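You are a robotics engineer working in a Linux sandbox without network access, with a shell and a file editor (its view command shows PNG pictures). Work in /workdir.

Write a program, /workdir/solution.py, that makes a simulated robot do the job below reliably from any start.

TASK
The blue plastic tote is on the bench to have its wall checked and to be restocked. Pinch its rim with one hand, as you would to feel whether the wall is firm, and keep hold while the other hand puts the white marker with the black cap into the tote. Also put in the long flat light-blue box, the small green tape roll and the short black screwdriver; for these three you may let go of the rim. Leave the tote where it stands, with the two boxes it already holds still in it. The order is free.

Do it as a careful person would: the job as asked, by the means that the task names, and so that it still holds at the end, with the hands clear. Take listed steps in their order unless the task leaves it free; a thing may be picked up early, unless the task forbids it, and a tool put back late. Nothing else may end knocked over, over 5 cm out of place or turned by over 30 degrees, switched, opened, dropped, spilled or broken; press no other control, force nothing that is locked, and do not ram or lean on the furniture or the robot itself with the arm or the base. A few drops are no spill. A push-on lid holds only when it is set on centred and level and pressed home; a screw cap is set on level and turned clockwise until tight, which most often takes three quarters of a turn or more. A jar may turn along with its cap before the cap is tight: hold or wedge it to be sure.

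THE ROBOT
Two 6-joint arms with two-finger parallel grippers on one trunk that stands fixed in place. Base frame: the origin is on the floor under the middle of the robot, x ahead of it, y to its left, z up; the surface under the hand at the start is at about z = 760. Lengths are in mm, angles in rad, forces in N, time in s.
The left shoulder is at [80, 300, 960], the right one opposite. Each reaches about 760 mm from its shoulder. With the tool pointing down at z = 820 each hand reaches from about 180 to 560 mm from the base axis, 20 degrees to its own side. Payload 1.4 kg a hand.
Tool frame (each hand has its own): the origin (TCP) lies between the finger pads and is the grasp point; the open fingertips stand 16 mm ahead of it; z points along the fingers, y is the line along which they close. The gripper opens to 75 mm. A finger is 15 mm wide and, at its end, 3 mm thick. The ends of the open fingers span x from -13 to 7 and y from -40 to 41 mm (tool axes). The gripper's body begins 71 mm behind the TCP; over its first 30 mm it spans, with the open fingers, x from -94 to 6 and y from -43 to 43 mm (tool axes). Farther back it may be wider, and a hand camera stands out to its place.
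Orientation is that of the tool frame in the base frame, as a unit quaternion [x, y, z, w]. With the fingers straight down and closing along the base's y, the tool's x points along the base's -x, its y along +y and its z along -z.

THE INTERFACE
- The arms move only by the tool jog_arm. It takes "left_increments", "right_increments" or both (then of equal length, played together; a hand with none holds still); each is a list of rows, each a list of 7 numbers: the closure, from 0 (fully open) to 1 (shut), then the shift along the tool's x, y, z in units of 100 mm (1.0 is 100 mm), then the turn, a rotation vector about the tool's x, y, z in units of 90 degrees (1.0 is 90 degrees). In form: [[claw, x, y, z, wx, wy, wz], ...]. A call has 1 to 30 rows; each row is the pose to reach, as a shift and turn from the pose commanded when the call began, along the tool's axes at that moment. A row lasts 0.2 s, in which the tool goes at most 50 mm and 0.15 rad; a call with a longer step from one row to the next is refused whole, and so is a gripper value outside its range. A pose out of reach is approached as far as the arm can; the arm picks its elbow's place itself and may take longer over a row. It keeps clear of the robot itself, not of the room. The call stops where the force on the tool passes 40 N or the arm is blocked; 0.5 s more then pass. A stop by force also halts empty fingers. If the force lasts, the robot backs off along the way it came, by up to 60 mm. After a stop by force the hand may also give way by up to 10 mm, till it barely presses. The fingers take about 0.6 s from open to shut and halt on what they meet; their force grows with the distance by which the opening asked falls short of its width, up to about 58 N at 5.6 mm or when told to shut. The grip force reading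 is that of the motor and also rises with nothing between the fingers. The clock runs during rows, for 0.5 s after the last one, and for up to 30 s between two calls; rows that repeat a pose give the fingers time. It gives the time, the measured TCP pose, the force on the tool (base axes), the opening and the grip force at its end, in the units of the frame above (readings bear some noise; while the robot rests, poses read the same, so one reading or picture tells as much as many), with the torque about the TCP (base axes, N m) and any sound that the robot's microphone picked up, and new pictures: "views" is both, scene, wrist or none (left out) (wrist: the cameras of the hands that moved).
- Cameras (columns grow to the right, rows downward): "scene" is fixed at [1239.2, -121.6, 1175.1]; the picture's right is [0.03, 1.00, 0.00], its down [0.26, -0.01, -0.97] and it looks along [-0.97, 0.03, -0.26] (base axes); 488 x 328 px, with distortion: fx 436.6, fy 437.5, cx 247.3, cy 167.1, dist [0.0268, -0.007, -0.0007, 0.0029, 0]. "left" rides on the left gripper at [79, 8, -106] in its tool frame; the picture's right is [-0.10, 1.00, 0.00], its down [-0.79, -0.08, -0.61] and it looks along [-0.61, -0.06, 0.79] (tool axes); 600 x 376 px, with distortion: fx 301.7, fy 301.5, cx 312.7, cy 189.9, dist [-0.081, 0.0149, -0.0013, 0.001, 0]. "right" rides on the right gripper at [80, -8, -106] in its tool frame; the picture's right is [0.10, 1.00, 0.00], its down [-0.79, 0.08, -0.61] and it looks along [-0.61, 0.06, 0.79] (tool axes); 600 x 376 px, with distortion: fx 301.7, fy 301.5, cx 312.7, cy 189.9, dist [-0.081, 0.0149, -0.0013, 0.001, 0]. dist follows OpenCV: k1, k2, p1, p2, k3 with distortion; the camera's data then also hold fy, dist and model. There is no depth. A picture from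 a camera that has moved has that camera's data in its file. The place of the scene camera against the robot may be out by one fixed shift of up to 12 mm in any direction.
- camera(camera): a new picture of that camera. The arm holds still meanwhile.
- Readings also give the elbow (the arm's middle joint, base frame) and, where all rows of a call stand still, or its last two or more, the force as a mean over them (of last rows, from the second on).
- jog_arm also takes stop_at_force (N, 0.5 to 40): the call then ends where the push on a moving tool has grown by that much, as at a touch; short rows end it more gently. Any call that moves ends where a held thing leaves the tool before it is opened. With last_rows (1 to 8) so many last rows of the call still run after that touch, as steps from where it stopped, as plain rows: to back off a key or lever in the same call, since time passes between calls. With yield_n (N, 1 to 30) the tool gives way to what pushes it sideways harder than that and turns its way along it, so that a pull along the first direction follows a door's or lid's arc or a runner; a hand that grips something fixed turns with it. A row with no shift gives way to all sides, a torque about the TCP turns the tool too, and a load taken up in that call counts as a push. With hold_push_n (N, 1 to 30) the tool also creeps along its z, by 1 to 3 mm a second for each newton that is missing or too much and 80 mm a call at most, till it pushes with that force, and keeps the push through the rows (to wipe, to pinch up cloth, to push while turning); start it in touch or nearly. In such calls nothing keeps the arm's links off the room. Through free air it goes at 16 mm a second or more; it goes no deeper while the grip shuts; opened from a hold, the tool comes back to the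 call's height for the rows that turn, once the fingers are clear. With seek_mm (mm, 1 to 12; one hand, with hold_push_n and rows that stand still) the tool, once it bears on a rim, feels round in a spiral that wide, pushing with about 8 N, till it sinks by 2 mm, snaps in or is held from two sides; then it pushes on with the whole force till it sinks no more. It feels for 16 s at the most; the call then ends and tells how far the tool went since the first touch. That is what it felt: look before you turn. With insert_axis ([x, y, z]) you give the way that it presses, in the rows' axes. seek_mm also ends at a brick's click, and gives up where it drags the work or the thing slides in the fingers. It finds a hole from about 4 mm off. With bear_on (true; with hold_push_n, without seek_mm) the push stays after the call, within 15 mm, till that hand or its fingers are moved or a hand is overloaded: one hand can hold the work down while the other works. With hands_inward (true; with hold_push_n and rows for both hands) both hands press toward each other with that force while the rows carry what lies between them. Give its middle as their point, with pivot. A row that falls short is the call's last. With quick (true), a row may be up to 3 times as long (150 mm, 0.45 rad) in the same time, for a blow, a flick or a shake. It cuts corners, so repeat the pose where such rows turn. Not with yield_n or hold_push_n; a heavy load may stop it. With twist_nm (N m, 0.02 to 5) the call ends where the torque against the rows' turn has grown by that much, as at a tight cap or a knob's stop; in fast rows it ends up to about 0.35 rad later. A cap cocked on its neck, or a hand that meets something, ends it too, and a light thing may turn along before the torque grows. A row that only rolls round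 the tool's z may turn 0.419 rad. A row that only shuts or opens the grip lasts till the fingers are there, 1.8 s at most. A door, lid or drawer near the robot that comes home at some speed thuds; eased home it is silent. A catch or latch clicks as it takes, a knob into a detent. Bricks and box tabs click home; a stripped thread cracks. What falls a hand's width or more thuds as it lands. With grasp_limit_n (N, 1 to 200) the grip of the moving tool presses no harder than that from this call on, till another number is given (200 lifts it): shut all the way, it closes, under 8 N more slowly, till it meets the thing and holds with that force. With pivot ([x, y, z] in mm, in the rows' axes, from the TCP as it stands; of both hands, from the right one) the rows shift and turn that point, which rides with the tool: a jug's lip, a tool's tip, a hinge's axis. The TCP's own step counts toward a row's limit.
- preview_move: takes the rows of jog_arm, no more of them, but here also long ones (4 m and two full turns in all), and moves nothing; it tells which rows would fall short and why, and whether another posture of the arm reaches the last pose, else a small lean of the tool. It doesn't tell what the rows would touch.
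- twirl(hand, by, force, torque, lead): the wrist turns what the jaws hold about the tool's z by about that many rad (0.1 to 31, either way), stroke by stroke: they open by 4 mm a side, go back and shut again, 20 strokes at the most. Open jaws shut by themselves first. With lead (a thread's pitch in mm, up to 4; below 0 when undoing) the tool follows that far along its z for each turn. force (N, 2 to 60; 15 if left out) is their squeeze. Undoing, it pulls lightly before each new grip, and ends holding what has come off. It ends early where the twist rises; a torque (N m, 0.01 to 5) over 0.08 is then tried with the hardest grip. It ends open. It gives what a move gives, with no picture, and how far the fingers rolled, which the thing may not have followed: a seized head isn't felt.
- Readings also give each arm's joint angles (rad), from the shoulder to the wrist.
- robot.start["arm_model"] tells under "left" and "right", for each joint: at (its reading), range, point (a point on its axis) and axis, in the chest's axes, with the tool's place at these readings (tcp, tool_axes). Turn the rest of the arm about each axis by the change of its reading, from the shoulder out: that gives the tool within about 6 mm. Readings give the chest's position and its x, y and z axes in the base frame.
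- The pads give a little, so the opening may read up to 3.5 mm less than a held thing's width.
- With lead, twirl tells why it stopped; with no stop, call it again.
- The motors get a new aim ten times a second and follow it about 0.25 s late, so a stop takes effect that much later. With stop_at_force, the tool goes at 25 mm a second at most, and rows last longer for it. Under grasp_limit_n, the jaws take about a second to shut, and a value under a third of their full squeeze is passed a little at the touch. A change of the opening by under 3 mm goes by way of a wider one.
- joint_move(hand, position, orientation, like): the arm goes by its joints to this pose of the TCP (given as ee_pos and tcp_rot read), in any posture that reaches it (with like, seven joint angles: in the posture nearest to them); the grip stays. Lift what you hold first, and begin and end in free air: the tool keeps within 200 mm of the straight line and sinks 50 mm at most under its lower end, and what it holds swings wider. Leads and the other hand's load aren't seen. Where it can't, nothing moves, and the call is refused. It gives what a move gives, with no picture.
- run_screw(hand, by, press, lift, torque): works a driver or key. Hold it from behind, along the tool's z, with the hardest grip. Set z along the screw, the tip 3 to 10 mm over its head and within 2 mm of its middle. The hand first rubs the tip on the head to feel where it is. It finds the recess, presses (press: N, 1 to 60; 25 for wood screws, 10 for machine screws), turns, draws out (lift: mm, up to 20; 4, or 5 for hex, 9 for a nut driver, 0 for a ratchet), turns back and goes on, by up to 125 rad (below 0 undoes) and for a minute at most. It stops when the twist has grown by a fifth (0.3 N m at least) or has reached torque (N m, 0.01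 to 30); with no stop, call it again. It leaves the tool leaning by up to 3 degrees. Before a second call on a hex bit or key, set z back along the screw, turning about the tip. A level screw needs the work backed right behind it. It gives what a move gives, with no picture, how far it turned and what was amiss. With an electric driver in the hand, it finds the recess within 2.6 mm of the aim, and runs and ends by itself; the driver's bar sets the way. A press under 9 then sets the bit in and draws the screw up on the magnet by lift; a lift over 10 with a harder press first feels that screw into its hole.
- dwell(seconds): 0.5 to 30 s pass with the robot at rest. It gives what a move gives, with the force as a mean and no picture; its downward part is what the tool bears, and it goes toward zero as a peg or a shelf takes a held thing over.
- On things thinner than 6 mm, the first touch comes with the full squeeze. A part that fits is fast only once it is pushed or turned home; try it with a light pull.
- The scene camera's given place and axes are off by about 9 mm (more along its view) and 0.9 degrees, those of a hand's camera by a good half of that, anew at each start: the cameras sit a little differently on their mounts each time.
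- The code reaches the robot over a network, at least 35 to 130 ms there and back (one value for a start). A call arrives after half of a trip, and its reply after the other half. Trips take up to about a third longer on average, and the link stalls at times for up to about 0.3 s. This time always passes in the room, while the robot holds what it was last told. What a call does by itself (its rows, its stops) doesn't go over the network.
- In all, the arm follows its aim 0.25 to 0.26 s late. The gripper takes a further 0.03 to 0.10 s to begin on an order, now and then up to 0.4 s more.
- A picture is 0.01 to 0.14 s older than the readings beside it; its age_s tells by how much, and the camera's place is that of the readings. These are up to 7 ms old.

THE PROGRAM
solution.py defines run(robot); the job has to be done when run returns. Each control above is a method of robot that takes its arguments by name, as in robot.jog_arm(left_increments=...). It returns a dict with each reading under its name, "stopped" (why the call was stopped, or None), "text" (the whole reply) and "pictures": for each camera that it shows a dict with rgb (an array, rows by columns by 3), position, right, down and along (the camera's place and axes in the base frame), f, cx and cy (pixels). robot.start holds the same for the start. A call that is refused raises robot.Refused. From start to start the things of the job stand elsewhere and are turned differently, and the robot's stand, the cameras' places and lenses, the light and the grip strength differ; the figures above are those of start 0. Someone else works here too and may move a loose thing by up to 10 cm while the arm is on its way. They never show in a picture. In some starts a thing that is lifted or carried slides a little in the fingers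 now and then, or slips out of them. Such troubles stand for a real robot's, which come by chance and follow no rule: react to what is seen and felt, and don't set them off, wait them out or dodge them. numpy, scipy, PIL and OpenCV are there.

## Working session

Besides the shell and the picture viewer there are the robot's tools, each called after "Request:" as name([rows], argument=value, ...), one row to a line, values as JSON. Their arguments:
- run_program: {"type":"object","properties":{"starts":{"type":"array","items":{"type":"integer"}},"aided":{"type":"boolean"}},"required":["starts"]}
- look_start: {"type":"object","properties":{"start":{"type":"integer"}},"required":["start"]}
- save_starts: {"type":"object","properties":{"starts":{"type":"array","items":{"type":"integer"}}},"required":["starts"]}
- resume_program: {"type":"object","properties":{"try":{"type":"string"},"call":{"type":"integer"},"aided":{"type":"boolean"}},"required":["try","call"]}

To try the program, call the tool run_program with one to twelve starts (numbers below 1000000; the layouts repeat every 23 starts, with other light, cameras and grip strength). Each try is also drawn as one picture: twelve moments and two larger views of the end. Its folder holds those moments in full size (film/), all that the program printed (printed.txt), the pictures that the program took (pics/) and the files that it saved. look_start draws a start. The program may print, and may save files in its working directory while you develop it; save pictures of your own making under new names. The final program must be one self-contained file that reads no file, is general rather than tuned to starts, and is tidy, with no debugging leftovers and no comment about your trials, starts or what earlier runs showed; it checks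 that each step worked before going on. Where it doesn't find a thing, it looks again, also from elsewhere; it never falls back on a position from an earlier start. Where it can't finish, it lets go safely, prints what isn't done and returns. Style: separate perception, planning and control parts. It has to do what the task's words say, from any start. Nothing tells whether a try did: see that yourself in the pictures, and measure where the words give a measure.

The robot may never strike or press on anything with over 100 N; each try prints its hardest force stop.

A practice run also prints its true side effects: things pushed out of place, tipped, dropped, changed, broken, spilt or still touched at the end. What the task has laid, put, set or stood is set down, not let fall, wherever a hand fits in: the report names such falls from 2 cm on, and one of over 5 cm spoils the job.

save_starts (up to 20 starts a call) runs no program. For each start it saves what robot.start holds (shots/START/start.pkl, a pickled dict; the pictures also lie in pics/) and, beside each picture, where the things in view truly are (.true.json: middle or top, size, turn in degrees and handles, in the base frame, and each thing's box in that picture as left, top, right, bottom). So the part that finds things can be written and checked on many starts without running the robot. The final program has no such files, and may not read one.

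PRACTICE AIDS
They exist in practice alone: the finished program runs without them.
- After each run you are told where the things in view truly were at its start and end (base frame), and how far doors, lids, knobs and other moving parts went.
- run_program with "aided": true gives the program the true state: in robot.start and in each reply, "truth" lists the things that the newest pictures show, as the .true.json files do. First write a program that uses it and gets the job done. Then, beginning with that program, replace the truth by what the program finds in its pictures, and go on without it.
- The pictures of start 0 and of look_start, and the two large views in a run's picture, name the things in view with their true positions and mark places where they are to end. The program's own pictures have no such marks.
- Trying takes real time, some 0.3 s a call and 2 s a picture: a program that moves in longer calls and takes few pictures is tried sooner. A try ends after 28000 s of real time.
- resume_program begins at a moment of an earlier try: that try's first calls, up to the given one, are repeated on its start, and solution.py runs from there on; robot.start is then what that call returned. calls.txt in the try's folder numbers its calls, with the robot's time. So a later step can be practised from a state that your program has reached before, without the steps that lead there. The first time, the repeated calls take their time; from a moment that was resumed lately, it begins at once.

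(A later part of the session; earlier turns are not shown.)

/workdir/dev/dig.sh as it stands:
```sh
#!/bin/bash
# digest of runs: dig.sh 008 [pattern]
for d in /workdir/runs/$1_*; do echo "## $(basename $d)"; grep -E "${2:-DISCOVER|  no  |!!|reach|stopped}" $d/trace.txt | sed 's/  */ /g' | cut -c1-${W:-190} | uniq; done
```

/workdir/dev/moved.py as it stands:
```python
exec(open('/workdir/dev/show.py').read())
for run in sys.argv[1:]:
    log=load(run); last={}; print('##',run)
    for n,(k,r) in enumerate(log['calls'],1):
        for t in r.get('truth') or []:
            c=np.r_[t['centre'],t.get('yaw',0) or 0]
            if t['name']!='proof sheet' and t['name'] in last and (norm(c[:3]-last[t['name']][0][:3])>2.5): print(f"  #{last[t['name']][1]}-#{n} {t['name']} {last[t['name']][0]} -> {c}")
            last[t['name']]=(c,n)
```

Request:
run_program(starts=[300,301,302,303,304,305,306,307,308,309,310,311], aided=true)

```text
start 300: the program ran to its end; ended at 254 s after 170 calls; force stops 0; side effects: none; picture: runs/024_start300/film.png
truly, at the start (base frame, mm): marker pen middle [529.0, -230.0, 769.0], turned -10.0 degrees; blue tote middle [412.0, -37.0, 804.0], turned -176.0 degrees; nozzle strip box middle [447.0, 221.0, 770.0], turned -155.0 degrees; insulating tape middle [572.0, 449.0, 769.0], turned 113.0 degrees; stubby screwdriver middle [503.0, -348.0, 776.0], turned 114.0 degrees; lint-free foam pad middle [635.0, -325.0, 776.0]; swab box middle [369.0, -40.0, 795.0], turned -86.0 degrees; filter box middle [456.0, -44.0, 795.0], turned -86.0 degrees; blue print button middle [685.0, -212.0, 788.0], slid to -0.0 (shut 0.0, open 4.0); ink cartridge middle [727.0, 260.0, 835.0], turned -90.0 degrees; bench scale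 tare button middle [634.0, -525.0, 779.0], slid to -0.0 (shut 0.0, open 2.0); cartridge drawer middle [480.0, -90.0, 609.0], slid to 0.0 (shut 0.0, open 340.0); proof printer power switch middle [750.0, -212.0, 790.0], turned to 90.0 degrees (shut 0.0, open 90.0); bench scale middle [720.0, -470.0, 769.0], turned -90.0 degrees; lab beaker middle [770.0, -330.0, 807.0], turned -90.0 degrees; proof head middle [792.0, 260.0, 865.0], slid to 0.0 (shut 0.0, open 350.0)
truly, at the end (base frame, mm): marker pen middle [414.0, -58.0, 834.0], turned 94.0 degrees; blue tote middle [412.0, -38.0, 804.0], turned -176.0 degrees; nozzle strip box middle [362.0, -35.0, 836.0], turned 94.0 degrees; insulating tape middle [454.0, 30.0, 835.0], turned 117.0 degrees; stubby screwdriver middle [465.0, -76.0, 842.0], turned -86.0 degrees; swab box middle [369.0, -41.0, 795.0], turned -86.0 degrees; filter box middle [453.0, -45.0, 795.0], turned -86.0 degrees; lint-free foam pad middle [635.0, -325.0, 776.0]; tool drawer middle [480.0, 360.0, 609.0], slid to 0.0 (shut 0.0, open 340.0)
truly, parts that move: blue print button slides from 0 (shut) to 4 (open) mm: -0 at the start, -0 to -0 on the way, -0 at the end; bench scale tare button slides from 0 (shut) to 2 (open) mm: -0 at the start, -0 to -0 on the way, -0 at the end; cartridge drawer slides from 0 (shut) to 340 (open) mm: 0 at the start, 0 to 0 on the way, 0 at the end; proof printer power switch turns from 0 (shut) to 90 (open) degrees: 90 at the start, 90 to 90 on the way, 90 at the end; proof head slides from 0 (shut) to 350 (open) mm: 0 at the start, 0 to 0 on the way, 0 at the end; tape drawer slides from 0 (shut) to 340 (open) mm: 0 at the start, 0 to 0 on the way, 0 at the end; tool drawer slides from 0 (shut) to 340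 (open) mm: 0 at the start, 0 to 0 on the way, 0 at the end
The marker is in the tote.
The light-blue box is in the tote.
The tape roll is in the tote.
The screwdriver is in the tote.

start 301: the program ran to its end; ended at 241 s after 153 calls; force stops 0; side effects: none; picture: runs/024_start301/film.png
truly, at the start (base frame, mm): marker pen middle [390.0, -279.0, 769.0], turned -176.0 degrees; blue tote middle [436.0, 27.0, 804.0], turned -148.0 degrees; nozzle strip box middle [398.0, 342.0, 770.0], turned -33.0 degrees; insulating tape middle [604.0, 454.0, 769.0], turned -72.0 degrees; stubby screwdriver middle [463.0, -467.0, 776.0], turned 162.0 degrees; lint-free foam pad middle [635.0, -325.0, 776.0]; filter box middle [478.0, 41.0, 795.0], turned -58.0 degrees; swab box middle [399.0, 4.0, 795.0], turned -58.0 degrees; blue print button middle [685.0, -212.0, 788.0], slid to -0.0 (shut 0.0, open 4.0); ink cartridge middle [727.0, 260.0, 835.0], turned -90.0 degrees; bench scale tare button middle [634.0, -525.0, 779.0], slid to -0.0 (shut 0.0, open 2.0); cartridge drawer middle [480.0, -90.0, 609.0], slid to 0.0 (shut 0.0, open 340.0); proof printer power switch middle [750.0, -212.0, 790.0], turned to 90.0 degrees (shut 0.0, open 90.0); bench scale middle [720.0, -470.0, 769.0], turned -90.0 degrees; lab beaker middle [770.0, -330.0, 807.0], turned -90.0 degrees; proof head middle [792.0, 260.0, 865.0], slid to 0.0 (shut 0.0, open 350.0)
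truly, at the end (base frame, mm): marker pen middle [447.0, 7.0, 834.0], turned -58.0 degrees; blue tote middle [437.0, 25.0, 804.0], turned -148.0 degrees; nozzle strip box middle [473.0, 55.0, 836.0], turned -59.0 degrees; insulating tape middle [362.0, 58.0, 835.0], turned -49.0 degrees; stubby screwdriver middle [418.0, -33.0, 842.0], turned -59.0 degrees; swab box middle [401.0, 3.0, 795.0], turned -58.0 degrees; filter box middle [479.0, 40.0, 795.0], turned -58.0 degrees; lint-free foam pad middle [635.0, -325.0, 776.0]; tool drawer middle [480.0, 360.0, 609.0], slid to 0.0 (shut 0.0, open 340.0)
truly, parts that move: blue print button slides from 0 (shut) to 4 (open) mm: -0 at the start, -0 to -0 on the way, -0 at the end; bench scale tare button slides from 0 (shut) to 2 (open) mm: -0 at the start, -0 to -0 on the way, -0 at the end; cartridge drawer slides from 0 (shut) to 340 (open) mm: 0 at the start, 0 to 0 on the way, 0 at the end; proof printer power switch turns from 0 (shut) to 90 (open) degrees: 90 at the start, 90 to 90 on the way, 90 at the end; proof head slides from 0 (shut) to 350 (open) mm: 0 at the start, 0 to 0 on the way, 0 at the end; tape drawer slides from 0 (shut) to 340 (open) mm: 0 at the start, 0 to 0 on the way, 0 at the end; tool drawer slides from 0 (shut) to 340 (open) mm: 0 at the start, 0 to 0 on the way, 0 at the end
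marker: the marker isn't seen where it was
The marker is in the tote.
The light-blue box is in the tote.
The tape roll is in the tote.
The screwdriver is in the tote.

start 302: the program ran to its end; ended at 228 s after 139 calls; force stops 0; side effects: none; picture: runs/024_start302/film.png
truly, at the start (base frame, mm): marker pen middle [352.0, -207.0, 769.0], turned -172.0 degrees; blue tote middle [419.0, -19.0, 804.0], turned -173.0 degrees; nozzle strip box middle [357.0, 250.0, 770.0], turned 47.0 degrees; insulating tape middle [462.0, 501.0, 769.0], turned -44.0 degrees; stubby screwdriver middle [456.0, -444.0, 776.0], turned 65.0 degrees; lint-free foam pad middle [585.0, -325.0, 776.0]; blue print button middle [635.0, -212.0, 788.0], slid to -0.0 (shut 0.0, open 4.0); ink cartridge middle [677.0, 260.0, 835.0], turned -90.0 degrees; swab box middle [376.0, -24.0, 795.0], turned -83.0 degrees; filter box middle [463.0, -24.0, 795.0], turned -83.0 degrees; bench scale tare button middle [584.0, -525.0, 779.0], slid to -0.0 (shut 0.0, open 2.0); proof printer power switch middle [700.0, -212.0, 790.0], turned to 90.0 degrees (shut 0.0, open 90.0); lab beaker middle [720.0, -330.0, 807.0], turned -90.0 degrees; bench scale middle [670.0, -470.0, 769.0], turned -90.0 degrees; proof head middle [742.0, 260.0, 865.0], slid to 0.0 (shut 0.0, open 350.0); rubber stamp middle [580.0, -615.0, 799.0], turned -90.0 degrees
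truly, at the end (base frame, mm): marker pen middle [421.0, -45.0, 833.0], turned -83.0 degrees; blue tote middle [419.0, -19.0, 804.0], turned -173.0 degrees; nozzle strip box middle [370.0, -21.0, 836.0], turned -84.0 degrees; insulating tape middle [461.0, 51.0, 835.0], turned -134.0 degrees; stubby screwdriver middle [472.0, -62.0, 842.0], turned 97.0 degrees; lint-free foam pad middle [585.0, -325.0, 776.0]; swab box middle [376.0, -24.0, 795.0], turned -83.0 degrees; bench scale tare button middle [584.0, -525.0, 779.0], slid to -0.0 (shut 0.0, open 2.0); tool drawer middle [430.0, 360.0, 609.0], slid to 0.0 (shut 0.0, open 340.0); filter box middle [463.0, -24.0, 795.0], turned -83.0 degrees; blue print button middle [635.0, -212.0, 788.0], slid to -0.0 (shut 0.0, open 4.0); ink cartridge middle [677.0, 260.0, 835.0], turned -90.0 degrees
truly, parts that move: blue print button slides from 0 (shut) to 4 (open) mm: -0 at the start, -0 to -0 on the way, -0 at the end; bench scale tare button slides from 0 (shut) to 2 (open) mm: -0 at the start, -0 to -0 on the way, -0 at the end; proof printer power switch turns from 0 (shut) to 90 (open) degrees: 90 at the start, 90 to 90 on the way, 90 at the end; proof head slides from 0 (shut) to 350 (open) mm: 0 at the start, 0 to 0 on the way, 0 at the end; tool drawer slides from 0 (shut) to 340 (open) mm: 0 at the start, 0 to 0 on the way, 0 at the end; cartridge drawer slides from 0 (shut) to 340 (open) mm: 0 at the start, 0 to 0 on the way, 0 at the end; tape drawer slides from 0 (shut) to 340 (open) mm: 0 at the start, 0 to 0 on the way, 0 at the end
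tape roll: the tape roll lies 56 mm and 1 degrees from where it was thought to be
The marker is in the tote.
The light-blue box is in the tote.
The tape roll is in the tote.
The screwdriver is in the tote.

start 303: the program ran to its end; ended at 383 s after 245 calls; force stops 0; side effects: none; picture: runs/024_start303/film.png
truly, at the start (base frame, mm): marker pen middle [443.0, -242.0, 769.0], turned -20.0 degrees; blue tote middle [482.0, -71.0, 804.0], turned 99.0 degrees; nozzle strip box middle [436.0, 256.0, 770.0], turned 149.0 degrees; insulating tape middle [583.0, 402.0, 769.0], turned -64.0 degrees; stubby screwdriver middle [397.0, -360.0, 776.0], turned -100.0 degrees; filter box middle [479.0, -115.0, 795.0], turned -171.0 degrees; lint-free foam pad middle [635.0, -325.0, 776.0]; swab box middle [475.0, -29.0, 795.0], turned -171.0 degrees; blue print button middle [685.0, -212.0, 788.0], slid to -0.0 (shut 0.0, open 4.0); ink cartridge middle [727.0, 260.0, 835.0], turned -90.0 degrees; bench scale tare button middle [634.0, -525.0, 779.0], slid to -0.0 (shut 0.0, open 2.0); cartridge drawer middle [480.0, -90.0, 609.0], slid to 0.0 (shut 0.0, open 340.0); proof printer power switch middle [750.0, -212.0, 790.0], turned to 90.0 degrees (shut 0.0, open 90.0); bench scale middle [720.0, -470.0, 769.0], turned -90.0 degrees; lab beaker middle [770.0, -330.0, 807.0], turned -90.0 degrees; proof head middle [792.0, 260.0, 865.0], slid to 0.0 (shut 0.0, open 350.0)
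truly, at the end (base frame, mm): marker pen middle [514.0, -128.0, 835.0], turned 9.0 degrees; blue tote middle [482.0, -71.0, 804.0], turned 99.0 degrees; nozzle strip box middle [476.0, -23.0, 836.0], turned -171.0 degrees; insulating tape middle [420.0, -106.0, 835.0], turned -129.0 degrees; stubby screwdriver middle [524.0, -70.0, 840.0], turned 18.0 degrees; filter box middle [479.0, -115.0, 795.0], turned -171.0 degrees; swab box middle [477.0, -32.0, 795.0], turned -169.0 degrees; lint-free foam pad middle [635.0, -325.0, 776.0]; tool drawer middle [480.0, 360.0, 609.0], slid to 0.0 (shut 0.0, open 340.0)
truly, parts that move: blue print button slides from 0 (shut) to 4 (open) mm: -0 at the start, -0 to -0 on the way, -0 at the end; bench scale tare button slides from 0 (shut) to 2 (open) mm: -0 at the start, -0 to -0 on the way, -0 at the end; cartridge drawer slides from 0 (shut) to 340 (open) mm: 0 at the start, 0 to 0 on the way, 0 at the end; proof printer power switch turns from 0 (shut) to 90 (open) degrees: 90 at the start, 90 to 90 on the way, 90 at the end; proof head slides from 0 (shut) to 350 (open) mm: 0 at the start, 0 to 0 on the way, 0 at the end; tape drawer slides from 0 (shut) to 340 (open) mm: 0 at the start, 0 to 0 on the way, 0 at the end; tool drawer slides from 0 (shut) to 340 (open) mm: 0 at the start, 0 to 0 on the way, 0 at the end
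light-blue box: the light-blue box isn't seen where it was
light-blue box: the light-blue box lies 71 mm and 0 degrees from where it was thought to be
light-blue box: the light-blue box isn't seen where it was
screwdriver: the screwdriver isn't seen where it was
screwdriver: the screwdriver isn't seen where it was
The marker is in the tote.
The light-blue box is in the tote.
The tape roll is in the tote.
The screwdriver is in the tote.

start 304: the program ran to its end; ended at 299 s after 211 calls; force stops 0; side effects: none; picture: runs/024_start304/film.png
truly, at the start (base frame, mm): marker pen middle [480.0, -250.0, 769.0], turned 0.0 degrees; blue tote middle [465.0, -39.0, 804.0], turned 154.0 degrees; nozzle strip box middle [425.0, 209.0, 770.0], turned -174.0 degrees; insulating tape middle [561.0, 440.0, 769.0], turned 171.0 degrees; stubby screwdriver middle [484.0, -457.0, 776.0], turned -31.0 degrees; lint-free foam pad middle [635.0, -325.0, 776.0]; filter box middle [499.0, -67.0, 795.0], turned -116.0 degrees; swab box middle [426.0, -20.0, 795.0], turned -116.0 degrees; blue print button middle [685.0, -212.0, 788.0], slid to -0.0 (shut 0.0, open 4.0); ink cartridge middle [727.0, 260.0, 835.0], turned -90.0 degrees; bench scale tare button middle [634.0, -525.0, 779.0], slid to -0.0 (shut 0.0, open 2.0); cartridge drawer middle [480.0, -90.0, 609.0], slid to 0.0 (shut 0.0, open 340.0); proof printer power switch middle [750.0, -212.0, 790.0], turned to 90.0 degrees (shut 0.0, open 90.0); bench scale middle [720.0, -470.0, 769.0], turned -90.0 degrees; lab beaker middle [770.0, -330.0, 807.0], turned -90.0 degrees; proof head middle [792.0, 260.0, 865.0], slid to 0.0 (shut 0.0, open 350.0)
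truly, at the end (base frame, mm): marker pen middle [459.0, -54.0, 834.0], turned 64.0 degrees; blue tote middle [465.0, -39.0, 804.0], turned 154.0 degrees; nozzle strip box middle [421.0, -20.0, 836.0], turned -117.0 degrees; insulating tape middle [538.0, -4.0, 835.0], turned -24.0 degrees; stubby screwdriver middle [484.0, -100.0, 842.0], turned 64.0 degrees; filter box middle [499.0, -67.0, 795.0], turned -116.0 degrees; swab box middle [426.0, -20.0, 795.0], turned -116.0 degrees; lint-free foam pad middle [635.0, -325.0, 776.0]; tool drawer middle [480.0, 360.0, 609.0], slid to 0.0 (shut 0.0, open 340.0); bench scale tare button middle [634.0, -525.0, 779.0], slid to -0.0 (shut 0.0, open 2.0)
truly, parts that move: blue print button slides from 0 (shut) to 4 (open) mm: -0 at the start, -0 to -0 on the way, -0 at the end; bench scale tare button slides from 0 (shut) to 2 (open) mm: -0 at the start, -0 to -0 on the way, -0 at the end; cartridge drawer slides from 0 (shut) to 340 (open) mm: 0 at the start, 0 to 0 on the way, 0 at the end; proof printer power switch turns from 0 (shut) to 90 (open) degrees: 90 at the start, 90 to 90 on the way, 90 at the end; proof head slides from 0 (shut) to 350 (open) mm: 0 at the start, 0 to 0 on the way, 0 at the end; tape drawer slides from 0 (shut) to 340 (open) mm: 0 at the start, 0 to 0 on the way, 0 at the end; tool drawer slides from 0 (shut) to 340 (open) mm: 0 at the start, 0 to 0 on the way, 0 at the end
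marker: the marker isn't seen where it was
tape roll: it has slipped out of the fingers
tape roll: it has slipped out of the fingers
The marker is in the tote.
The light-blue box is in the tote.
The tape roll is in the tote.
The screwdriver is in the tote.

start 305: the program ran to its end; ended at 219 s after 135 calls; force stops 0; side effects: none; picture: runs/024_start305/film.png
truly, at the start (base frame, mm): marker pen middle [422.0, -324.0, 769.0], turned -95.0 degrees; blue tote middle [469.0, 0.0, 804.0], turned -2.0 degrees; nozzle strip box middle [431.0, 265.0, 770.0], turned -109.0 degrees; insulating tape middle [551.0, 313.0, 769.0], turned 26.0 degrees; stubby screwdriver middle [567.0, -364.0, 776.0], turned -58.0 degrees; filter box middle [426.0, 12.0, 795.0], turned 88.0 degrees; lint-free foam pad middle [685.0, -325.0, 776.0]; tool drawer middle [530.0, 360.0, 609.0], slid to 0.0 (shut 0.0, open 340.0); swab box middle [512.0, -2.0, 795.0], turned 88.0 degrees; blue print button middle [735.0, -212.0, 788.0], slid to -0.0 (shut 0.0, open 4.0); cartridge drawer middle [530.0, -90.0, 609.0], slid to 0.0 (shut 0.0, open 340.0); ink cartridge middle [777.0, 260.0, 835.0], turned -90.0 degrees; tape drawer middle [530.0, -540.0, 609.0], slid to 0.0 (shut 0.0, open 340.0); proof printer power switch middle [800.0, -212.0, 790.0], turned to 90.0 degrees (shut 0.0, open 90.0); bench scale middle [770.0, -470.0, 769.0], turned -90.0 degrees; lab beaker middle [820.0, -330.0, 807.0], turned -90.0 degrees
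truly, at the end (base frame, mm): marker pen middle [467.0, -18.0, 834.0], turned -93.0 degrees; blue tote middle [469.0, 0.0, 804.0], turned -3.0 degrees; nozzle strip box middle [422.0, 7.0, 836.0], turned -93.0 degrees; insulating tape middle [522.0, 64.0, 835.0], turned 21.0 degrees; stubby screwdriver middle [526.0, -42.0, 842.0], turned 85.0 degrees; filter box middle [427.0, 12.0, 795.0], turned 87.0 degrees
truly, parts that move: tool drawer slides from 0 (shut) to 340 (open) mm: 0 at the start, 0 to 0 on the way, 0 at the end; blue print button slides from 0 (shut) to 4 (open) mm: -0 at the start, -0 to -0 on the way, -0 at the end; cartridge drawer slides from 0 (shut) to 340 (open) mm: 0 at the start, 0 to 0 on the way, 0 at the end; tape drawer slides from 0 (shut) to 340 (open) mm: 0 at the start, 0 to 0 on the way, 0 at the end; proof printer power switch turns from 0 (shut) to 90 (open) degrees: 90 at the start, 90 to 90 on the way, 90 at the end; bench scale tare button slides from 0 (shut) to 2 (open) mm: -0 at the start, -0 to -0 on the way, -0 at the end; proof head slides from 0 (shut) to 350 (open) mm: 0 at the start, 0 to 0 on the way, 0 at the end
The marker is in the tote.
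The light-blue box is in the tote.
The tape roll is in the tote.
The screwdriver is in the tote.

start 306: the program ran to its end; ended at 328 s after 226 calls; force stops 0; side effects: none; picture: runs/024_start306/film.png
truly, at the start (base frame, mm): marker pen middle [561.0, -244.0, 769.0], turned 61.0 degrees; blue tote middle [527.0, 2.0, 804.0], turned 14.0 degrees; nozzle strip box middle [519.0, 318.0, 770.0], turned 8.0 degrees; insulating tape middle [518.0, 568.0, 769.0], turned -31.0 degrees; stubby screwdriver middle [578.0, -417.0, 776.0], turned -166.0 degrees; lint-free foam pad middle [685.0, -275.0, 776.0]; filter box middle [483.0, 1.0, 795.0], turned 104.0 degrees; tool drawer middle [530.0, 410.0, 609.0], slid to 0.0 (shut 0.0, open 340.0); swab box middle [569.0, 13.0, 795.0], turned 104.0 degrees; bench scale tare button middle [684.0, -475.0, 779.0], slid to -0.0 (shut 0.0, open 2.0); tape drawer middle [530.0, -490.0, 609.0], slid to 0.0 (shut 0.0, open 340.0); blue print button middle [735.0, -162.0, 788.0], slid to -0.0 (shut 0.0, open 4.0); ink cartridge middle [777.0, 310.0, 835.0], turned -90.0 degrees; rubber stamp middle [680.0, -565.0, 799.0], turned -90.0 degrees; cartridge drawer middle [530.0, -40.0, 609.0], slid to 0.0 (shut 0.0, open 340.0); bench scale middle [770.0, -420.0, 769.0], turned -90.0 degrees
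truly, at the end (base frame, mm): marker pen middle [530.0, -12.0, 834.0], turned 104.0 degrees; blue tote middle [527.0, 2.0, 804.0], turned 14.0 degrees; nozzle strip box middle [474.0, 2.0, 836.0], turned -76.0 degrees; insulating tape middle [557.0, 76.0, 835.0], turned -95.0 degrees; stubby screwdriver middle [589.0, -22.0, 842.0], turned -76.0 degrees; filter box middle [481.0, 1.0, 795.0], turned 104.0 degrees
truly, parts that move: tool drawer slides from 0 (shut) to 340 (open) mm: 0 at the start, 0 to 0 on the way, 0 at the end; bench scale tare button slides from 0 (shut) to 2 (open) mm: -0 at the start, -0 to -0 on the way, -0 at the end; tape drawer slides from 0 (shut) to 340 (open) mm: 0 at the start, 0 to 0 on the way, 0 at the end; blue print button slides from 0 (shut) to 4 (open) mm: -0 at the start, -0 to -0 on the way, -0 at the end; cartridge drawer slides from 0 (shut) to 340 (open) mm: 0 at the start, 0 to 0 on the way, 0 at the end; proof printer power switch turns from 0 (shut) to 90 (open) degrees: 90 at the start, 90 to 90 on the way, 90 at the end; proof head slides from 0 (shut) to 350 (open) mm: 0 at the start, 0 to 0 on the way, 0 at the end
light-blue box: it has slipped out of the fingers
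tape roll: it has slipped out of the fingers
The marker is in the tote.
The light-blue box is in the tote.
The tape roll is in the tote.
The screwdriver is in the tote.

start 307: the program ran to its end; ended at 208 s after 136 calls; force stops 0; side effects: none; picture: runs/024_start307/film.png
truly, at the start (base frame, mm): marker pen middle [513.0, -277.0, 769.0], turned -76.0 degrees; blue tote middle [422.0, -40.0, 804.0], turned -5.0 degrees; nozzle strip box middle [480.0, 257.0, 770.0], turned -136.0 degrees; insulating tape middle [374.0, 399.0, 769.0], turned 79.0 degrees; stubby screwdriver middle [453.0, -423.0, 776.0], turned 160.0 degrees; lint-free foam pad middle [635.0, -325.0, 776.0]; swab box middle [465.0, -44.0, 795.0], turned 85.0 degrees; filter box middle [380.0, -26.0, 795.0], turned 85.0 degrees; blue print button middle [685.0, -212.0, 788.0], slid to -0.0 (shut 0.0, open 4.0); ink cartridge middle [727.0, 260.0, 835.0], turned -90.0 degrees; bench scale tare button middle [634.0, -525.0, 779.0], slid to -0.0 (shut 0.0, open 2.0); cartridge drawer middle [480.0, -90.0, 609.0], slid to 0.0 (shut 0.0, open 340.0); proof printer power switch middle [750.0, -212.0, 790.0], turned to 90.0 degrees (shut 0.0, open 90.0); bench scale middle [720.0, -470.0, 769.0], turned -90.0 degrees; lab beaker middle [770.0, -330.0, 807.0], turned -90.0 degrees; proof head middle [792.0, 260.0, 865.0], slid to 0.0 (shut 0.0, open 350.0)
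truly, at the end (base frame, mm): marker pen middle [420.0, -59.0, 833.0], turned -95.0 degrees; blue tote middle [422.0, -39.0, 804.0], turned -5.0 degrees; nozzle strip box middle [375.0, -29.0, 836.0], turned 85.0 degrees; insulating tape middle [477.0, 22.0, 835.0], turned 71.0 degrees; stubby screwdriver middle [468.0, -84.0, 842.0], turned -96.0 degrees; filter box middle [380.0, -26.0, 795.0], turned 85.0 degrees; swab box middle [466.0, -44.0, 795.0], turned 85.0 degrees; lint-free foam pad middle [635.0, -325.0, 776.0]; tool drawer middle [480.0, 360.0, 609.0], slid to 0.0 (shut 0.0, open 340.0)
truly, parts that move: blue print button slides from 0 (shut) to 4 (open) mm: -0 at the start, -0 to -0 on the way, -0 at the end; bench scale tare button slides from 0 (shut) to 2 (open) mm: -0 at the start, -0 to -0 on the way, -0 at the end; cartridge drawer slides from 0 (shut) to 340 (open) mm: 0 at the start, 0 to 0 on the way, 0 at the end; proof printer power switch turns from 0 (shut) to 90 (open) degrees: 90 at the start, 90 to 90 on the way, 90 at the end; proof head slides from 0 (shut) to 350 (open) mm: 0 at the start, 0 to 0 on the way, 0 at the end; tape drawer slides from 0 (shut) to 340 (open) mm: 0 at the start, 0 to 0 on the way, 0 at the end; tool drawer slides from 0 (shut) to 340 (open) mm: 0 at the start, 0 to 0 on the way, 0 at the end
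The marker is in the tote.
The light-blue box is in the tote.
The tape roll is in the tote.
The screwdriver is in the tote.

start 308: the program ran to its end; ended at 227 s after 149 calls; force stops 0; side effects: none; picture: runs/024_start308/film.png
truly, at the start (base frame, mm): marker pen middle [434.0, -227.0, 769.0], turned 88.0 degrees; blue tote middle [455.0, 5.0, 804.0], turned 96.0 degrees; nozzle strip box middle [402.0, 181.0, 770.0], turned -9.0 degrees; insulating tape middle [393.0, 321.0, 769.0], turned 67.0 degrees; stubby screwdriver middle [385.0, -433.0, 776.0], turned 40.0 degrees; lint-free foam pad middle [635.0, -325.0, 776.0]; swab box middle [450.0, 48.0, 795.0], turned -174.0 degrees; filter box middle [450.0, -39.0, 795.0], turned -174.0 degrees; blue print button middle [685.0, -212.0, 788.0], slid to -0.0 (shut 0.0, open 4.0); cartridge drawer middle [480.0, -90.0, 609.0], slid to 0.0 (shut 0.0, open 340.0); proof printer power switch middle [750.0, -212.0, 790.0], turned to 90.0 degrees (shut 0.0, open 90.0); bench scale middle [720.0, -470.0, 769.0], turned -90.0 degrees; lab beaker middle [770.0, -330.0, 807.0], turned -90.0 degrees; proof head middle [792.0, 260.0, 865.0], slid to 0.0 (shut 0.0, open 350.0); rubber stamp middle [630.0, -615.0, 799.0], turned -90.0 degrees; proof sheet middle [740.0, 80.0, 782.0], its own corners [[686.0, 153.0, 782.0], [689.0, 5.0, 782.0], [794.0, 7.0, 782.0], [791.0, 155.0, 782.0]], 100% lying open
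truly, at the end (base frame, mm): marker pen middle [433.0, 1.0, 833.0], turned 7.0 degrees; blue tote middle [456.0, 5.0, 804.0], turned 96.0 degrees; nozzle strip box middle [447.0, 52.0, 836.0], turned 7.0 degrees; insulating tape middle [528.0, -39.0, 835.0], turned 13.0 degrees; stubby screwdriver middle [415.0, -48.0, 842.0], turned 4.0 degrees; swab box middle [451.0, 48.0, 795.0], turned -174.0 degrees; filter box middle [450.0, -39.0, 795.0], turned -174.0 degrees; lint-free foam pad middle [635.0, -325.0, 776.0]; tool drawer middle [480.0, 360.0, 609.0], slid to 0.0 (shut 0.0, open 340.0)
truly, parts that move: blue print button slides from 0 (shut) to 4 (open) mm: -0 at the start, -0 to -0 on the way, -0 at the end; cartridge drawer slides from 0 (shut) to 340 (open) mm: 0 at the start, 0 to 0 on the way, 0 at the end; proof printer power switch turns from 0 (shut) to 90 (open) degrees: 90 at the start, 90 to 90 on the way, 90 at the end; proof head slides from 0 (shut) to 350 (open) mm: 0 at the start, 0 to 0 on the way, 0 at the end; tape drawer slides from 0 (shut) to 340 (open) mm: 0 at the start, 0 to 0 on the way, 0 at the end; tool drawer slides from 0 (shut) to 340 (open) mm: 0 at the start, 0 to 0 on the way, 0 at the end; bench scale tare button slides from 0 (shut) to 2 (open) mm: -0 at the start, -0 to -0 on the way, -0 at the end
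marker: the marker isn't seen where it was
The marker is in the tote.
The light-blue box is in the tote.
The tape roll is in the tote.
The screwdriver is in the tote.

start 309: the program ran to its end; ended at 333 s after 226 calls; force stops 0; side effects: none; picture: runs/024_start309/film.png
truly, at the start (base frame, mm): marker pen middle [554.0, -239.0, 769.0], turned 81.0 degrees; blue tote middle [527.0, -10.0, 804.0], turned -92.0 degrees; nozzle strip box middle [443.0, 269.0, 770.0], turned 4.0 degrees; insulating tape middle [629.0, 320.0, 769.0], turned 76.0 degrees; stubby screwdriver middle [559.0, -362.0, 776.0], turned -179.0 degrees; swab box middle [526.0, -53.0, 795.0], turned -2.0 degrees; lint-free foam pad middle [685.0, -325.0, 776.0]; tool drawer middle [530.0, 360.0, 609.0], slid to 0.0 (shut 0.0, open 340.0); filter box middle [538.0, 33.0, 795.0], turned -2.0 degrees; blue print button middle [735.0, -212.0, 788.0], slid to -0.0 (shut 0.0, open 4.0); cartridge drawer middle [530.0, -90.0, 609.0], slid to 0.0 (shut 0.0, open 340.0); bench scale tare button middle [684.0, -525.0, 779.0], slid to -0.0 (shut 0.0, open 2.0); ink cartridge middle [777.0, 260.0, 835.0], turned -90.0 degrees; tape drawer middle [530.0, -540.0, 609.0], slid to 0.0 (shut 0.0, open 340.0); proof printer power switch middle [800.0, -212.0, 790.0], turned to 90.0 degrees (shut 0.0, open 90.0); bench scale middle [770.0, -470.0, 769.0], turned -90.0 degrees
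truly, at the end (base frame, mm): marker pen middle [508.0, -9.0, 834.0], turned -2.0 degrees; blue tote middle [527.0, -11.0, 804.0], turned -92.0 degrees; nozzle strip box middle [523.0, 35.0, 836.0], turned -2.0 degrees; insulating tape middle [461.0, -58.0, 835.0], turned -16.0 degrees; stubby screwdriver middle [572.0, -46.0, 842.0], turned 176.0 degrees; swab box middle [526.0, -54.0, 795.0], turned -2.0 degrees
truly, parts that move: tool drawer slides from 0 (shut) to 340 (open) mm: 0 at the start, 0 to 0 on the way, 0 at the end; blue print button slides from 0 (shut) to 4 (open) mm: -0 at the start, -0 to -0 on the way, -0 at the end; cartridge drawer slides from 0 (shut) to 340 (open) mm: 0 at the start, 0 to 0 on the way, 0 at the end; bench scale tare button slides from 0 (shut) to 2 (open) mm: -0 at the start, -0 to -0 on the way, -0 at the end; tape drawer slides from 0 (shut) to 340 (open) mm: 0 at the start, 0 to 0 on the way, 0 at the end; proof printer power switch turns from 0 (shut) to 90 (open) degrees: 90 at the start, 90 to 90 on the way, 90 at the end; proof head slides from 0 (shut) to 350 (open) mm: 0 at the start, 0 to 0 on the way, 0 at the end; cleaner spray bottle trigger turns from 0 (shut) to 20 (open) degrees: -0 at the start, -0 to -0 on the way, -0 at the end
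marker: the marker isn't seen where it was
light-blue box: the light-blue box isn't seen where it was
tape roll: it has slipped out of the fingers
screwdriver: it has slipped out of the fingers
The marker is in the tote.
The light-blue box is in the tote.
The tape roll is in the tote.
The screwdriver is in the tote.

start 310: the program ran to its end; ended at 203 s after 140 calls; force stops 0; side effects: none; picture: runs/024_start310/film.png
truly, at the start (base frame, mm): marker pen middle [519.0, -236.0, 769.0], turned 116.0 degrees; blue tote middle [550.0, 33.0, 804.0], turned -171.0 degrees; nozzle strip box middle [532.0, 298.0, 770.0], turned -25.0 degrees; insulating tape middle [516.0, 414.0, 769.0], turned 175.0 degrees; stubby screwdriver middle [507.0, -456.0, 776.0], turned -43.0 degrees; swab box middle [508.0, 26.0, 795.0], turned -81.0 degrees; lint-free foam pad middle [685.0, -325.0, 776.0]; tool drawer middle [530.0, 360.0, 609.0], slid to 0.0 (shut 0.0, open 340.0); filter box middle [594.0, 30.0, 795.0], turned -81.0 degrees; cartridge drawer middle [530.0, -90.0, 609.0], slid to 0.0 (shut 0.0, open 340.0); bench scale tare button middle [684.0, -525.0, 779.0], slid to -0.0 (shut 0.0, open 2.0); ink cartridge middle [777.0, 260.0, 835.0], turned -90.0 degrees; tape drawer middle [530.0, -540.0, 609.0], slid to 0.0 (shut 0.0, open 340.0); proof printer power switch middle [800.0, -212.0, 790.0], turned to 90.0 degrees (shut 0.0, open 90.0); bench scale middle [770.0, -470.0, 769.0], turned -90.0 degrees; lab beaker middle [820.0, -330.0, 807.0], turned -90.0 degrees
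truly, at the end (base frame, mm): marker pen middle [553.0, 12.0, 834.0], turned 99.0 degrees; blue tote middle [550.0, 33.0, 804.0], turned -171.0 degrees; nozzle strip box middle [599.0, 38.0, 836.0], turned -80.0 degrees; insulating tape middle [495.0, 90.0, 835.0], turned -176.0 degrees; stubby screwdriver middle [519.0, -20.0, 842.0], turned 101.0 degrees; swab box middle [505.0, 26.0, 795.0], turned -80.0 degrees; lint-free foam pad middle [685.0, -325.0, 776.0]
truly, parts that move: tool drawer slides from 0 (shut) to 340 (open) mm: 0 at the start, 0 to 0 on the way, 0 at the end; cartridge drawer slides from 0 (shut) to 340 (open) mm: 0 at the start, 0 to 0 on the way, 0 at the end; bench scale tare button slides from 0 (shut) to 2 (open) mm: -0 at the start, -0 to -0 on the way, -0 at the end; tape drawer slides from 0 (shut) to 340 (open) mm: 0 at the start, 0 to 0 on the way, 0 at the end; proof printer power switch turns from 0 (shut) to 90 (open) degrees: 90 at the start, 90 to 90 on the way, 90 at the end; blue print button slides from 0 (shut) to 4 (open) mm: -0 at the start, -0 to -0 on the way, -0 at the end; proof head slides from 0 (shut) to 350 (open) mm: 0 at the start, 0 to 0 on the way, 0 at the end
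The marker is in the tote.
The light-blue box is in the tote.
The tape roll is in the tote.
The screwdriver is in the tote.

start 311: the program ran to its end; ended at 225 s after 152 calls; force stops 0; side effects: none; picture: runs/024_start311/film.png
truly, at the start (base frame, mm): marker pen middle [505.0, -289.0, 769.0], turned 11.0 degrees; blue tote middle [540.0, -50.0, 804.0], turned 0.0 degrees; nozzle strip box middle [572.0, 171.0, 770.0], turned 162.0 degrees; insulating tape middle [623.0, 471.0, 769.0], turned -37.0 degrees; stubby screwdriver middle [548.0, -370.0, 776.0], turned -159.0 degrees; filter box middle [497.0, -40.0, 795.0], turned 90.0 degrees; tool drawer middle [530.0, 310.0, 609.0], slid to 0.0 (shut 0.0, open 340.0); lint-free foam pad middle [685.0, -375.0, 776.0]; swab box middle [583.0, -50.0, 795.0], turned 90.0 degrees; cartridge drawer middle [530.0, -140.0, 609.0], slid to 0.0 (shut 0.0, open 340.0); blue print button middle [735.0, -262.0, 788.0], slid to -0.0 (shut 0.0, open 4.0); ink cartridge middle [777.0, 210.0, 835.0], turned -90.0 degrees; bench scale tare button middle [684.0, -575.0, 779.0], slid to -0.0 (shut 0.0, open 2.0); proof printer power switch middle [800.0, -262.0, 790.0], turned to 90.0 degrees (shut 0.0, open 90.0); tape drawer middle [530.0, -590.0, 609.0], slid to 0.0 (shut 0.0, open 340.0); lab beaker middle [820.0, -380.0, 807.0], turned -90.0 degrees
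truly, at the end (base frame, mm): marker pen middle [542.0, -43.0, 834.0], turned 90.0 degrees; blue tote middle [540.0, -51.0, 804.0], turned 0.0 degrees; nozzle strip box middle [494.0, -51.0, 836.0], turned 90.0 degrees; insulating tape middle [589.0, 15.0, 835.0], turned -97.0 degrees; stubby screwdriver middle [580.0, -111.0, 842.0], turned -148.0 degrees; filter box middle [497.0, -41.0, 795.0], turned 90.0 degrees
truly, parts that move: tool drawer slides from 0 (shut) to 340 (open) mm: 0 at the start, 0 to 0 on the way, 0 at the end; cartridge drawer slides from 0 (shut) to 340 (open) mm: 0 at the start, 0 to 0 on the way, 0 at the end; blue print button slides from 0 (shut) to 4 (open) mm: -0 at the start, -0 to -0 on the way, -0 at the end; bench scale tare button slides from 0 (shut) to 2 (open) mm: -0 at the start, -0 to -0 on the way, -0 at the end; proof printer power switch turns from 0 (shut) to 90 (open) degrees: 90 at the start, 90 to 90 on the way, 90 at the end; tape drawer slides from 0 (shut) to 340 (open) mm: 0 at the start, 0 to 0 on the way, 0 at the end; proof head slides from 0 (shut) to 350 (open) mm: 0 at the start, 0 to 0 on the way, 0 at the end; cleaner spray bottle trigger turns from 0 (shut) to 20 (open) degrees: -0 at the start, -0 to -0 on the way, -0 at the end
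marker: the marker isn't seen where it was
The marker is in the tote.
The light-blue box is in the tote.
The tape roll is in the tote.
The screwdriver is in the tote.
```

```bash
cd /workdir; python dev/moved.py 024 2>&1 | grep -v "ink cartridge" | cut -c1-200 | head -60
```

```text
## 024
  #33-#34 marker pen [ 390. -279.  769. -176.] -> [ 435. -253.  769. -176.]
  #34-#35 marker pen [ 435. -253.  769. -176.] -> [ 468. -234.  769. -177.]
  #57-#58 marker pen [ 469. -234.  769. -177.] -> [ 467. -235.  884. -177.]
  #59-#60 marker pen [ 467. -235.  885. -177.] -> [454.   4. 891. -59.]
  #61-#62 marker pen [454.   4. 891. -59.] -> [447.   8. 874. -58.]
  #62-#63 marker pen [447.   8. 874. -58.] -> [448.   8. 865. -58.]
  #63-#64 marker pen [448.   8. 865. -58.] -> [447.   8. 847. -58.]
  #64-#65 marker pen [447.   8. 847. -58.] -> [447.   8. 837. -58.]
  #65-#66 marker pen [447.   8. 837. -58.] -> [447.   7. 834. -58.]
  #84-#85 nozzle strip box [398. 342. 770. -33.] -> [395. 342. 884. -33.]
  #86-#87 nozzle strip box [395. 342. 884. -33.] -> [396. 342. 899. -33.]
  #87-#88 nozzle strip box [396. 342. 899. -33.] -> [476.  53. 889. -58.]
  #89-#90 nozzle strip box [476.  53. 889. -58.] -> [474.  53. 875. -59.]
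  #90-#91 nozzle strip box [474.  53. 875. -59.] -> [473.  53. 863. -59.]
  #91-#92 nozzle strip box [473.  53. 863. -59.] -> [475.  54. 848. -59.]
  #92-#93 nozzle strip box [475.  54. 848. -59.] -> [475.  54. 843. -59.]
  #93-#94 nozzle strip box [475.  54. 843. -59.] -> [473.  55. 839. -59.]
  #94-#95 nozzle strip box [473.  55. 839. -59.] -> [473.  55. 836. -59.]
  #113-#114 insulating tape [604. 454. 770. -72.] -> [599. 452. 885. -72.]
  #115-#116 insulating tape [599. 452. 885. -72.] -> [357.  60. 879. -49.]
  #117-#118 insulating tape [357.  60. 879. -49.] -> [361.  57. 871. -49.]
  #118-#119 insulating tape [361.  57. 871. -49.] -> [365.  54. 867. -49.]
  #119-#120 insulating tape [365.  54. 867. -49.] -> [363.  56. 845. -49.]
  #120-#121 insulating tape [363.  56. 845. -49.] -> [362.  58. 837. -49.]
  #137-#138 stubby screwdriver [ 463. -467.  776.  160.] -> [ 458. -465.  887.  160.]
  #138-#139 stubby screwdriver [ 458. -465.  887.  160.] -> [ 458. -465.  905.  160.]
  #140-#141 stubby screwdriver [ 458. -465.  905.  160.] -> [422. -79. 896. -71.]
  #141-#142 stubby screwdriver [422. -79. 896. -71.] -> [422. -38. 894. -59.]
  #143-#144 stubby screwdriver [422. -38. 894. -59.] -> [418. -33. 882. -58.]
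  #144-#145 stubby screwdriver [418. -33. 882. -58.] -> [418. -33. 870. -58.]
  #145-#146 stubby screwdriver [418. -33. 870. -58.] -> [417. -34. 854. -59.]
  #146-#147 stubby screwdriver [417. -34. 854. -59.] -> [418. -33. 846. -59.]
  #147-#148 stubby screwdriver [418. -33. 846. -59.] -> [418. -33. 842. -59.]
```

```bash
cd /workdir; W=200 dev/dig.sh 024 ' no  |!!|stopped|force' | head -80
```

```text
## 024_start300
## 024_start301
 no marker at [ 393. -276. 760.] -175 err [-75. -42.] 2 s0.14 w0.04 v1.00 l0.21 obs44
!! the marker isn't seen where it was
## 024_start302
!! the tape roll lies 56 mm and 1 degrees from where it was thought to be
## 024_start303
 no light-bl at [447. 260. 760.] 150 err [11. 4.] 1 s0.83 w0.15 v0.56 l0.31 obs42
!! the light-blue box isn't seen where it was
!! the light-blue box lies 71 mm and 0 degrees from where it was thought to be
 no light-bl at [390. 284. 760.] 149 err [-46. 28.] 0 s0.63 w0.18 v0.80 l0.40 obs50
!! the light-blue box isn't seen where it was
 no screwdri at [ 403. -366. 760.] -101 err [-88. 50.] -6 s0.00 w0.08 v1.00 l0.10 obs74
!! the screwdriver isn't seen where it was
 no screwdri at [ 504. -381. 760.] 75 err [13. 35.] -10 s0.44 w0.25 v1.00 l0.37 obs80
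!! the screwdriver isn't seen where it was
## 024_start304
 no marker at [ 470. -265. 760.] -2 err [28. 21.] 2 s0.31 w0.04 v0.71 l0.23 obs44
!! the marker isn't seen where it was
 #115 t168.3 l n5 d[ -75.3 6.5 -103.3] -> [550.0, 437.1, 892.0] gap 26.6 ff 0.0 F [-2.3, -0.5, -0.2] stopped in row 5 (left hand): the held thing left the tool; the commanded pose is now the measured 
!! it has slipped out of the fingers
 #142 t206.7 l n5 d[ -74.9 6.6 -103.4] -> [546.2, 443.2, 889.6] gap 27.3 ff 0.1 F [-2.7, 0.7, -1.0] stopped in row 5 (left hand): the held thing left the tool; the commanded pose is now the measured o
!! it has slipped out of the fingers
## 024_start305
## 024_start306
 #74 t114.2 l n5 d[ -52.7 -4. -115.4] -> [516.4, 318.5, 887.6] gap 21.3 ff 0.0 F [0.1, -0.7, 0.0] stopped in row 5 (left hand): the held thing left the tool; the commanded pose is now the measured one
!! it has slipped out of the fingers
 #125 t184.6 l n5 d[ -73.5 -0.6 -104. ] -> [509.0, 561.8, 885.9] gap 38.0 ff 0.0 F [0.9, 1.2, 0.4] stopped in row 5 (left hand): the held thing left the tool; the commanded pose is now the measured on
!! it has slipped out of the fingers
## 024_start307
## 024_start308
 no marker at [ 442. -230. 760.] 88 err [-49. 56.] 3 s0.01 w0.04 v0.94 l0.33 obs44
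!! the marker isn't seen where it was
## 024_start309
 no marker at [ 554. -258. 760.] 79 err [ 81. -48.] -3 s0.03 w0.04 v1.00 l0.32 obs44
!! the marker isn't seen where it was
 no light-bl at [458. 262. 760.] 3 err [15. -7.] -1 s0.86 w0.14 v0.52 l0.48 obs56
!! the light-blue box isn't seen where it was
 #133 t200.7 l n5 d[ -54.6 -0.9 -114.2] -> [617.0, 317.6, 885.3] gap 34.8 ff 0.1 F [5.4, 0.0, 0.1] stopped in row 5 (left hand): the held thing left the tool; the commanded pose is now the measured on
!! it has slipped out of the fingers
 #185 t275.4 r n5 d[ -78.6 5.4 -103. ] -> [576.4, -362.4, 891.7] gap 8.1 ff 0.1 F [-0.4, 0.2, -0.1] stopped in row 5 (right hand): the held thing left the tool; the commanded pose is now the measured 
!! it has slipped out of the fingers
## 024_start310
## 024_start311
 no marker at [ 518. -277. 760.] 12 err [-49. -2.] 1 s0.54 w0.29 v1.00 l0.23 obs44
!! the marker isn't seen where it was
```

```bash
cd /workdir; grep -n -B16 -A3 "held thing left" runs/024_start304/trace.txt | sed 's/  */ /g' | cut -c1-170 | head -60; cat dev/troubles.py
```

```text
158-== pick_up tape roll left cost 1.6 spot [48. 66.] 0 tilt 35 slack 50 goal [526.5 -9.8 845.1]
159- #103 t154.2 l n14 d[-353.6 175.3 -51.8] -> [447.5, 375.0, 925.0] gap 74.6 ff 0.1 F [4.6, 0.1, 1.1] 
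160- SEE tape rol at [567. 432. 760.] -2 err [ 6. -8.] 7 s0.95 w0.89 v1.00 l0.90 obs59
161- obs59 left hand err [-1. -9. -2.] [ 0.4 0.3 -4.5] change [ 1. -2. 1.] [ 0.4 0.2 -0.1]
162- #105 t157.1 l n7 d[-42. 12.1 153.4] -> [550.6, 439.4, 828.2] gap 74.6 ff 0.1 F [-5.9, -2.6, 0.5] 
163- SEE tape rol at [565. 433. 760.] -1 err [ 4. -7.] 8 s0.99 w1.00 v1.00 l0.83 obs60
164- obs60 left hand err [ -1. -12. -1.] [ 0.2 0.3 -4.7] change [ 0. -2. 0.] [-0.1 0. -0.3]
165- #107 t158.7 l n1 d[11.3 -0.7 15.2] -> [554.0, 439.1, 811.0] gap 74.6 ff 0.0 F [-4.8, -1.2, 2.1] 
166- #108 t159.5 l n1 d[9.1 1.1 6.8] -> [554.0, 440.7, 804.2] gap 74.6 ff 0.0 F [0.5, -0.2, 1.6] 
167- #109 t160.3 l n1 d[ 6.8 -0.1 2.4] -> [549.6, 439.7, 796.8] gap 74.6 ff 0.0 F [2.0, 0.5, 1.2] 
168- #110 t161.4 l n1 d[ 7.6 -1.6 11.1] F -> [548.2, 437.9, 784.0] gap 74.6 ff 0.1 F [-2.3, -0.2, 1.2] 
169- SEE tape rol at [565. 433. 760.] -1 err [ 4. -7.] 8 s0.97 w0.94 v0.95 l0.72 obs61
170- obs61 left hand err [ -2. -11. -1.] [ 0.3 0.4 -4.8] change [-0. 1. -0.] [ 0.1 0.1 -0.1]
171- #112 t163.1 l n1 d[ 2. -1.9 5.8] F -> [548.8, 437.0, 777.6] gap 74.6 ff 0.4 F [-6.3, -0.8, 3.3] 
172- #113 t163.9 l n1 d[-1.5 -0.7 0.4] F -> [550.6, 437.2, 778.2] gap 74.6 ff 0.1 F [-2.9, 0.6, 2.8] 
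173- #114 t166.0 l n4 d[0. 0. 0.] -> [550.2, 437.5, 777.4] gap 60.1 ff 22.9 F [-1.9, 0.6, 2.8] 
174: #115 t168.3 l n5 d[ -75.3 6.5 -103.3] -> [550.0, 437.1, 892.0] gap 26.6 ff 0.0 F [-2.3, -0.5, -0.2] stopped in row 5 (left hand): the held thing left the tool; the c
175- #117 t170.6 l n2 d[0. 0. 0.] -> [549.9, 437.0, 892.1] gap 73.9 ff 0.1 F [-0.6, -0.2, -0.6] 
176-!! it has slipped out of the fingers
177-== put_back 
--
190-== pick_up tape roll left cost 1.6 spot [48. 66.] 0 tilt 35 slack 51 goal [526.2 -9.7 845.1]
191- #130 t192.3 l n6 d[-121.1 73.6 106.3] -> [431.3, 409.1, 923.1] gap 73.9 ff 0.0 F [3.0, 1.6, 2.0] 
192- SEE tape rol at [562. 438. 760.] -0 err [ 5. -6.] 23 s0.97 w0.95 v1.00 l0.89 obs67
193- obs67 left hand err [-2. -8. -1.] [ 0.3 0.4 -4.7] change [ 0. -1. 0.] [ 0.2 0.1 -0.1]
194- #132 t195.2 l n7 d[-39.9 11.7 153.2] -> [541.6, 444.4, 820.2] gap 73.9 ff 0.0 F [-6.9, -1.7, 0.7] 
195- SEE tape rol at [561. 438. 760.] -3 err [ 4. -6.] 20 s0.99 w1.00 v1.00 l0.80 obs68
196- obs68 left hand err [-2. -9. -0.] [ 0.3 0.4 -4.7] change [0. 0. 0.] [ 0.1 0.1 -0. ]
197- #134 t196.8 l n1 d[ 1.6 -1.7 12.4] -> [546.8, 445.5, 807.5] gap 73.9 ff 0.0 F [-5.3, -0.5, 1.3] 
198- #135 t197.6 l n1 d[ 3.7 -1.6 6.2] -> [552.2, 445.1, 804.5] gap 73.9 ff 0.0 F [1.9, 1.1, 0.5] 
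199- #136 t198.4 l n1 d[ 7.6 -0.4 2.3] -> [550.4, 444.9, 800.0] gap 73.9 ff 0.0 F [1.5, 0.3, 1.8] 
200- #137 t199.3 l n1 d[ 3.5 -0.2 -0.2] -> [547.6, 444.9, 797.1] gap 73.9 ff 0.0 F [-6.0, -1.6, 1.2] 
201- #138 t200.5 l n1 d[ 8.2 -1.3 11.1] F -> [546.3, 444.1, 784.1] gap 73.9 ff 0.0 F [-0.1, 0.4, 2.1] 
202- SEE tape rol at [561. 438. 760.] -2 err [ 4. -6.] 21 s0.97 w0.91 v0.97 l0.71 obs69
203- obs69 left hand err [-3. -9. 0.] [ 0.3 0.4 -4.8] change [-0. -0. -0.] [ 0.1 0. -0. ]
204- #140 t202.2 l n1 d[ 2.8 -0.2 5.2] F -> [546.7, 444.1, 777.5] gap 73.9 ff 0.1 F [-1.4, -0.2, 1.8] 
205- #141 t204.1 l n4 d[0. 0. 0.] -> [547.0, 444.6, 777.6] gap 60.7 ff 23.9 F [-2.8, -1.2, 1.7] 
206: #142 t206.7 l n5 d[ -74.9 6.6 -103.4] -> [546.2, 443.2, 889.6] gap 27.3 ff 0.1 F [-2.7, 0.7, -1.0] stopped in row 5 (left hand): the held thing left the tool; the co
207- #143 t207.8 l n1 d[ -8.8 0.9 -13. ] -> [543.7, 442.3, 896.8] gap 0.1 ff 0.0 F [5.6, 2.1, -1.5] 
208- #145 t210.0 l n2 d[0. 0. 0.] -> [543.8, 443.2, 897.1] gap 74.1 ff 0.0 F [-0.2, -0.1, -1.8] 
209-!! it has slipped out of the fingers
exec(open('/workdir/dev/show.py').read())
G={v for v in NAMES.values()}
for d in sorted(glob.glob('/workdir/runs/0*')):
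    try: log=pickle.load(open(d+'/log.pkl','rb'))
    except Exception: continue
    if int(d.split('/')[-1][:3])<5: continue
    last={}; held=None; slips=[]; t_close=0
    for n,(k,r) in enumerate(log['calls'],1):
        h='left' if 'left_increments' in k else 'right'
        if k.get('grasp_limit_n')==25: t_close=r['time_s']; n_close=n; p0=np.array(r[h+'_ee_pos']); w=r[h+'_finger_gap']
        if r['stopped'] and 'left the tool' in r['stopped']:
            print(d[-12:],f"SLIP w{w:.0f} #{n} (+{n-n_close} calls, {r['time_s']-t_close:.1f}s) from {p0.round()} at {np.array(r[h+'_ee_pos']).round()}"); slips.append(n)
        for t in r.get('truth') or []:
            if t['name'] not in G: continue
            c=np.r_[t['centre'],t.get('yaw',0) or 0]
            if t['name'] in last:
                a=last[t['name']][0]
                if a[2]<790 or t['name']=='blue tote':
                  if norm(c[:2]-a[:2])>12 and (c[2]<790 or t['name']=='blue tote'): print(d[-12:],f"   #{last[t['name']][1]}-#{n} {t['name']} {a.round()} -> {c.round()} d{norm(c[:2]-a[:2]):.0f} yaw {(c[3]-a[3]+180)%360-180:.0f}")
            last[t['name']]=(c,n)
```

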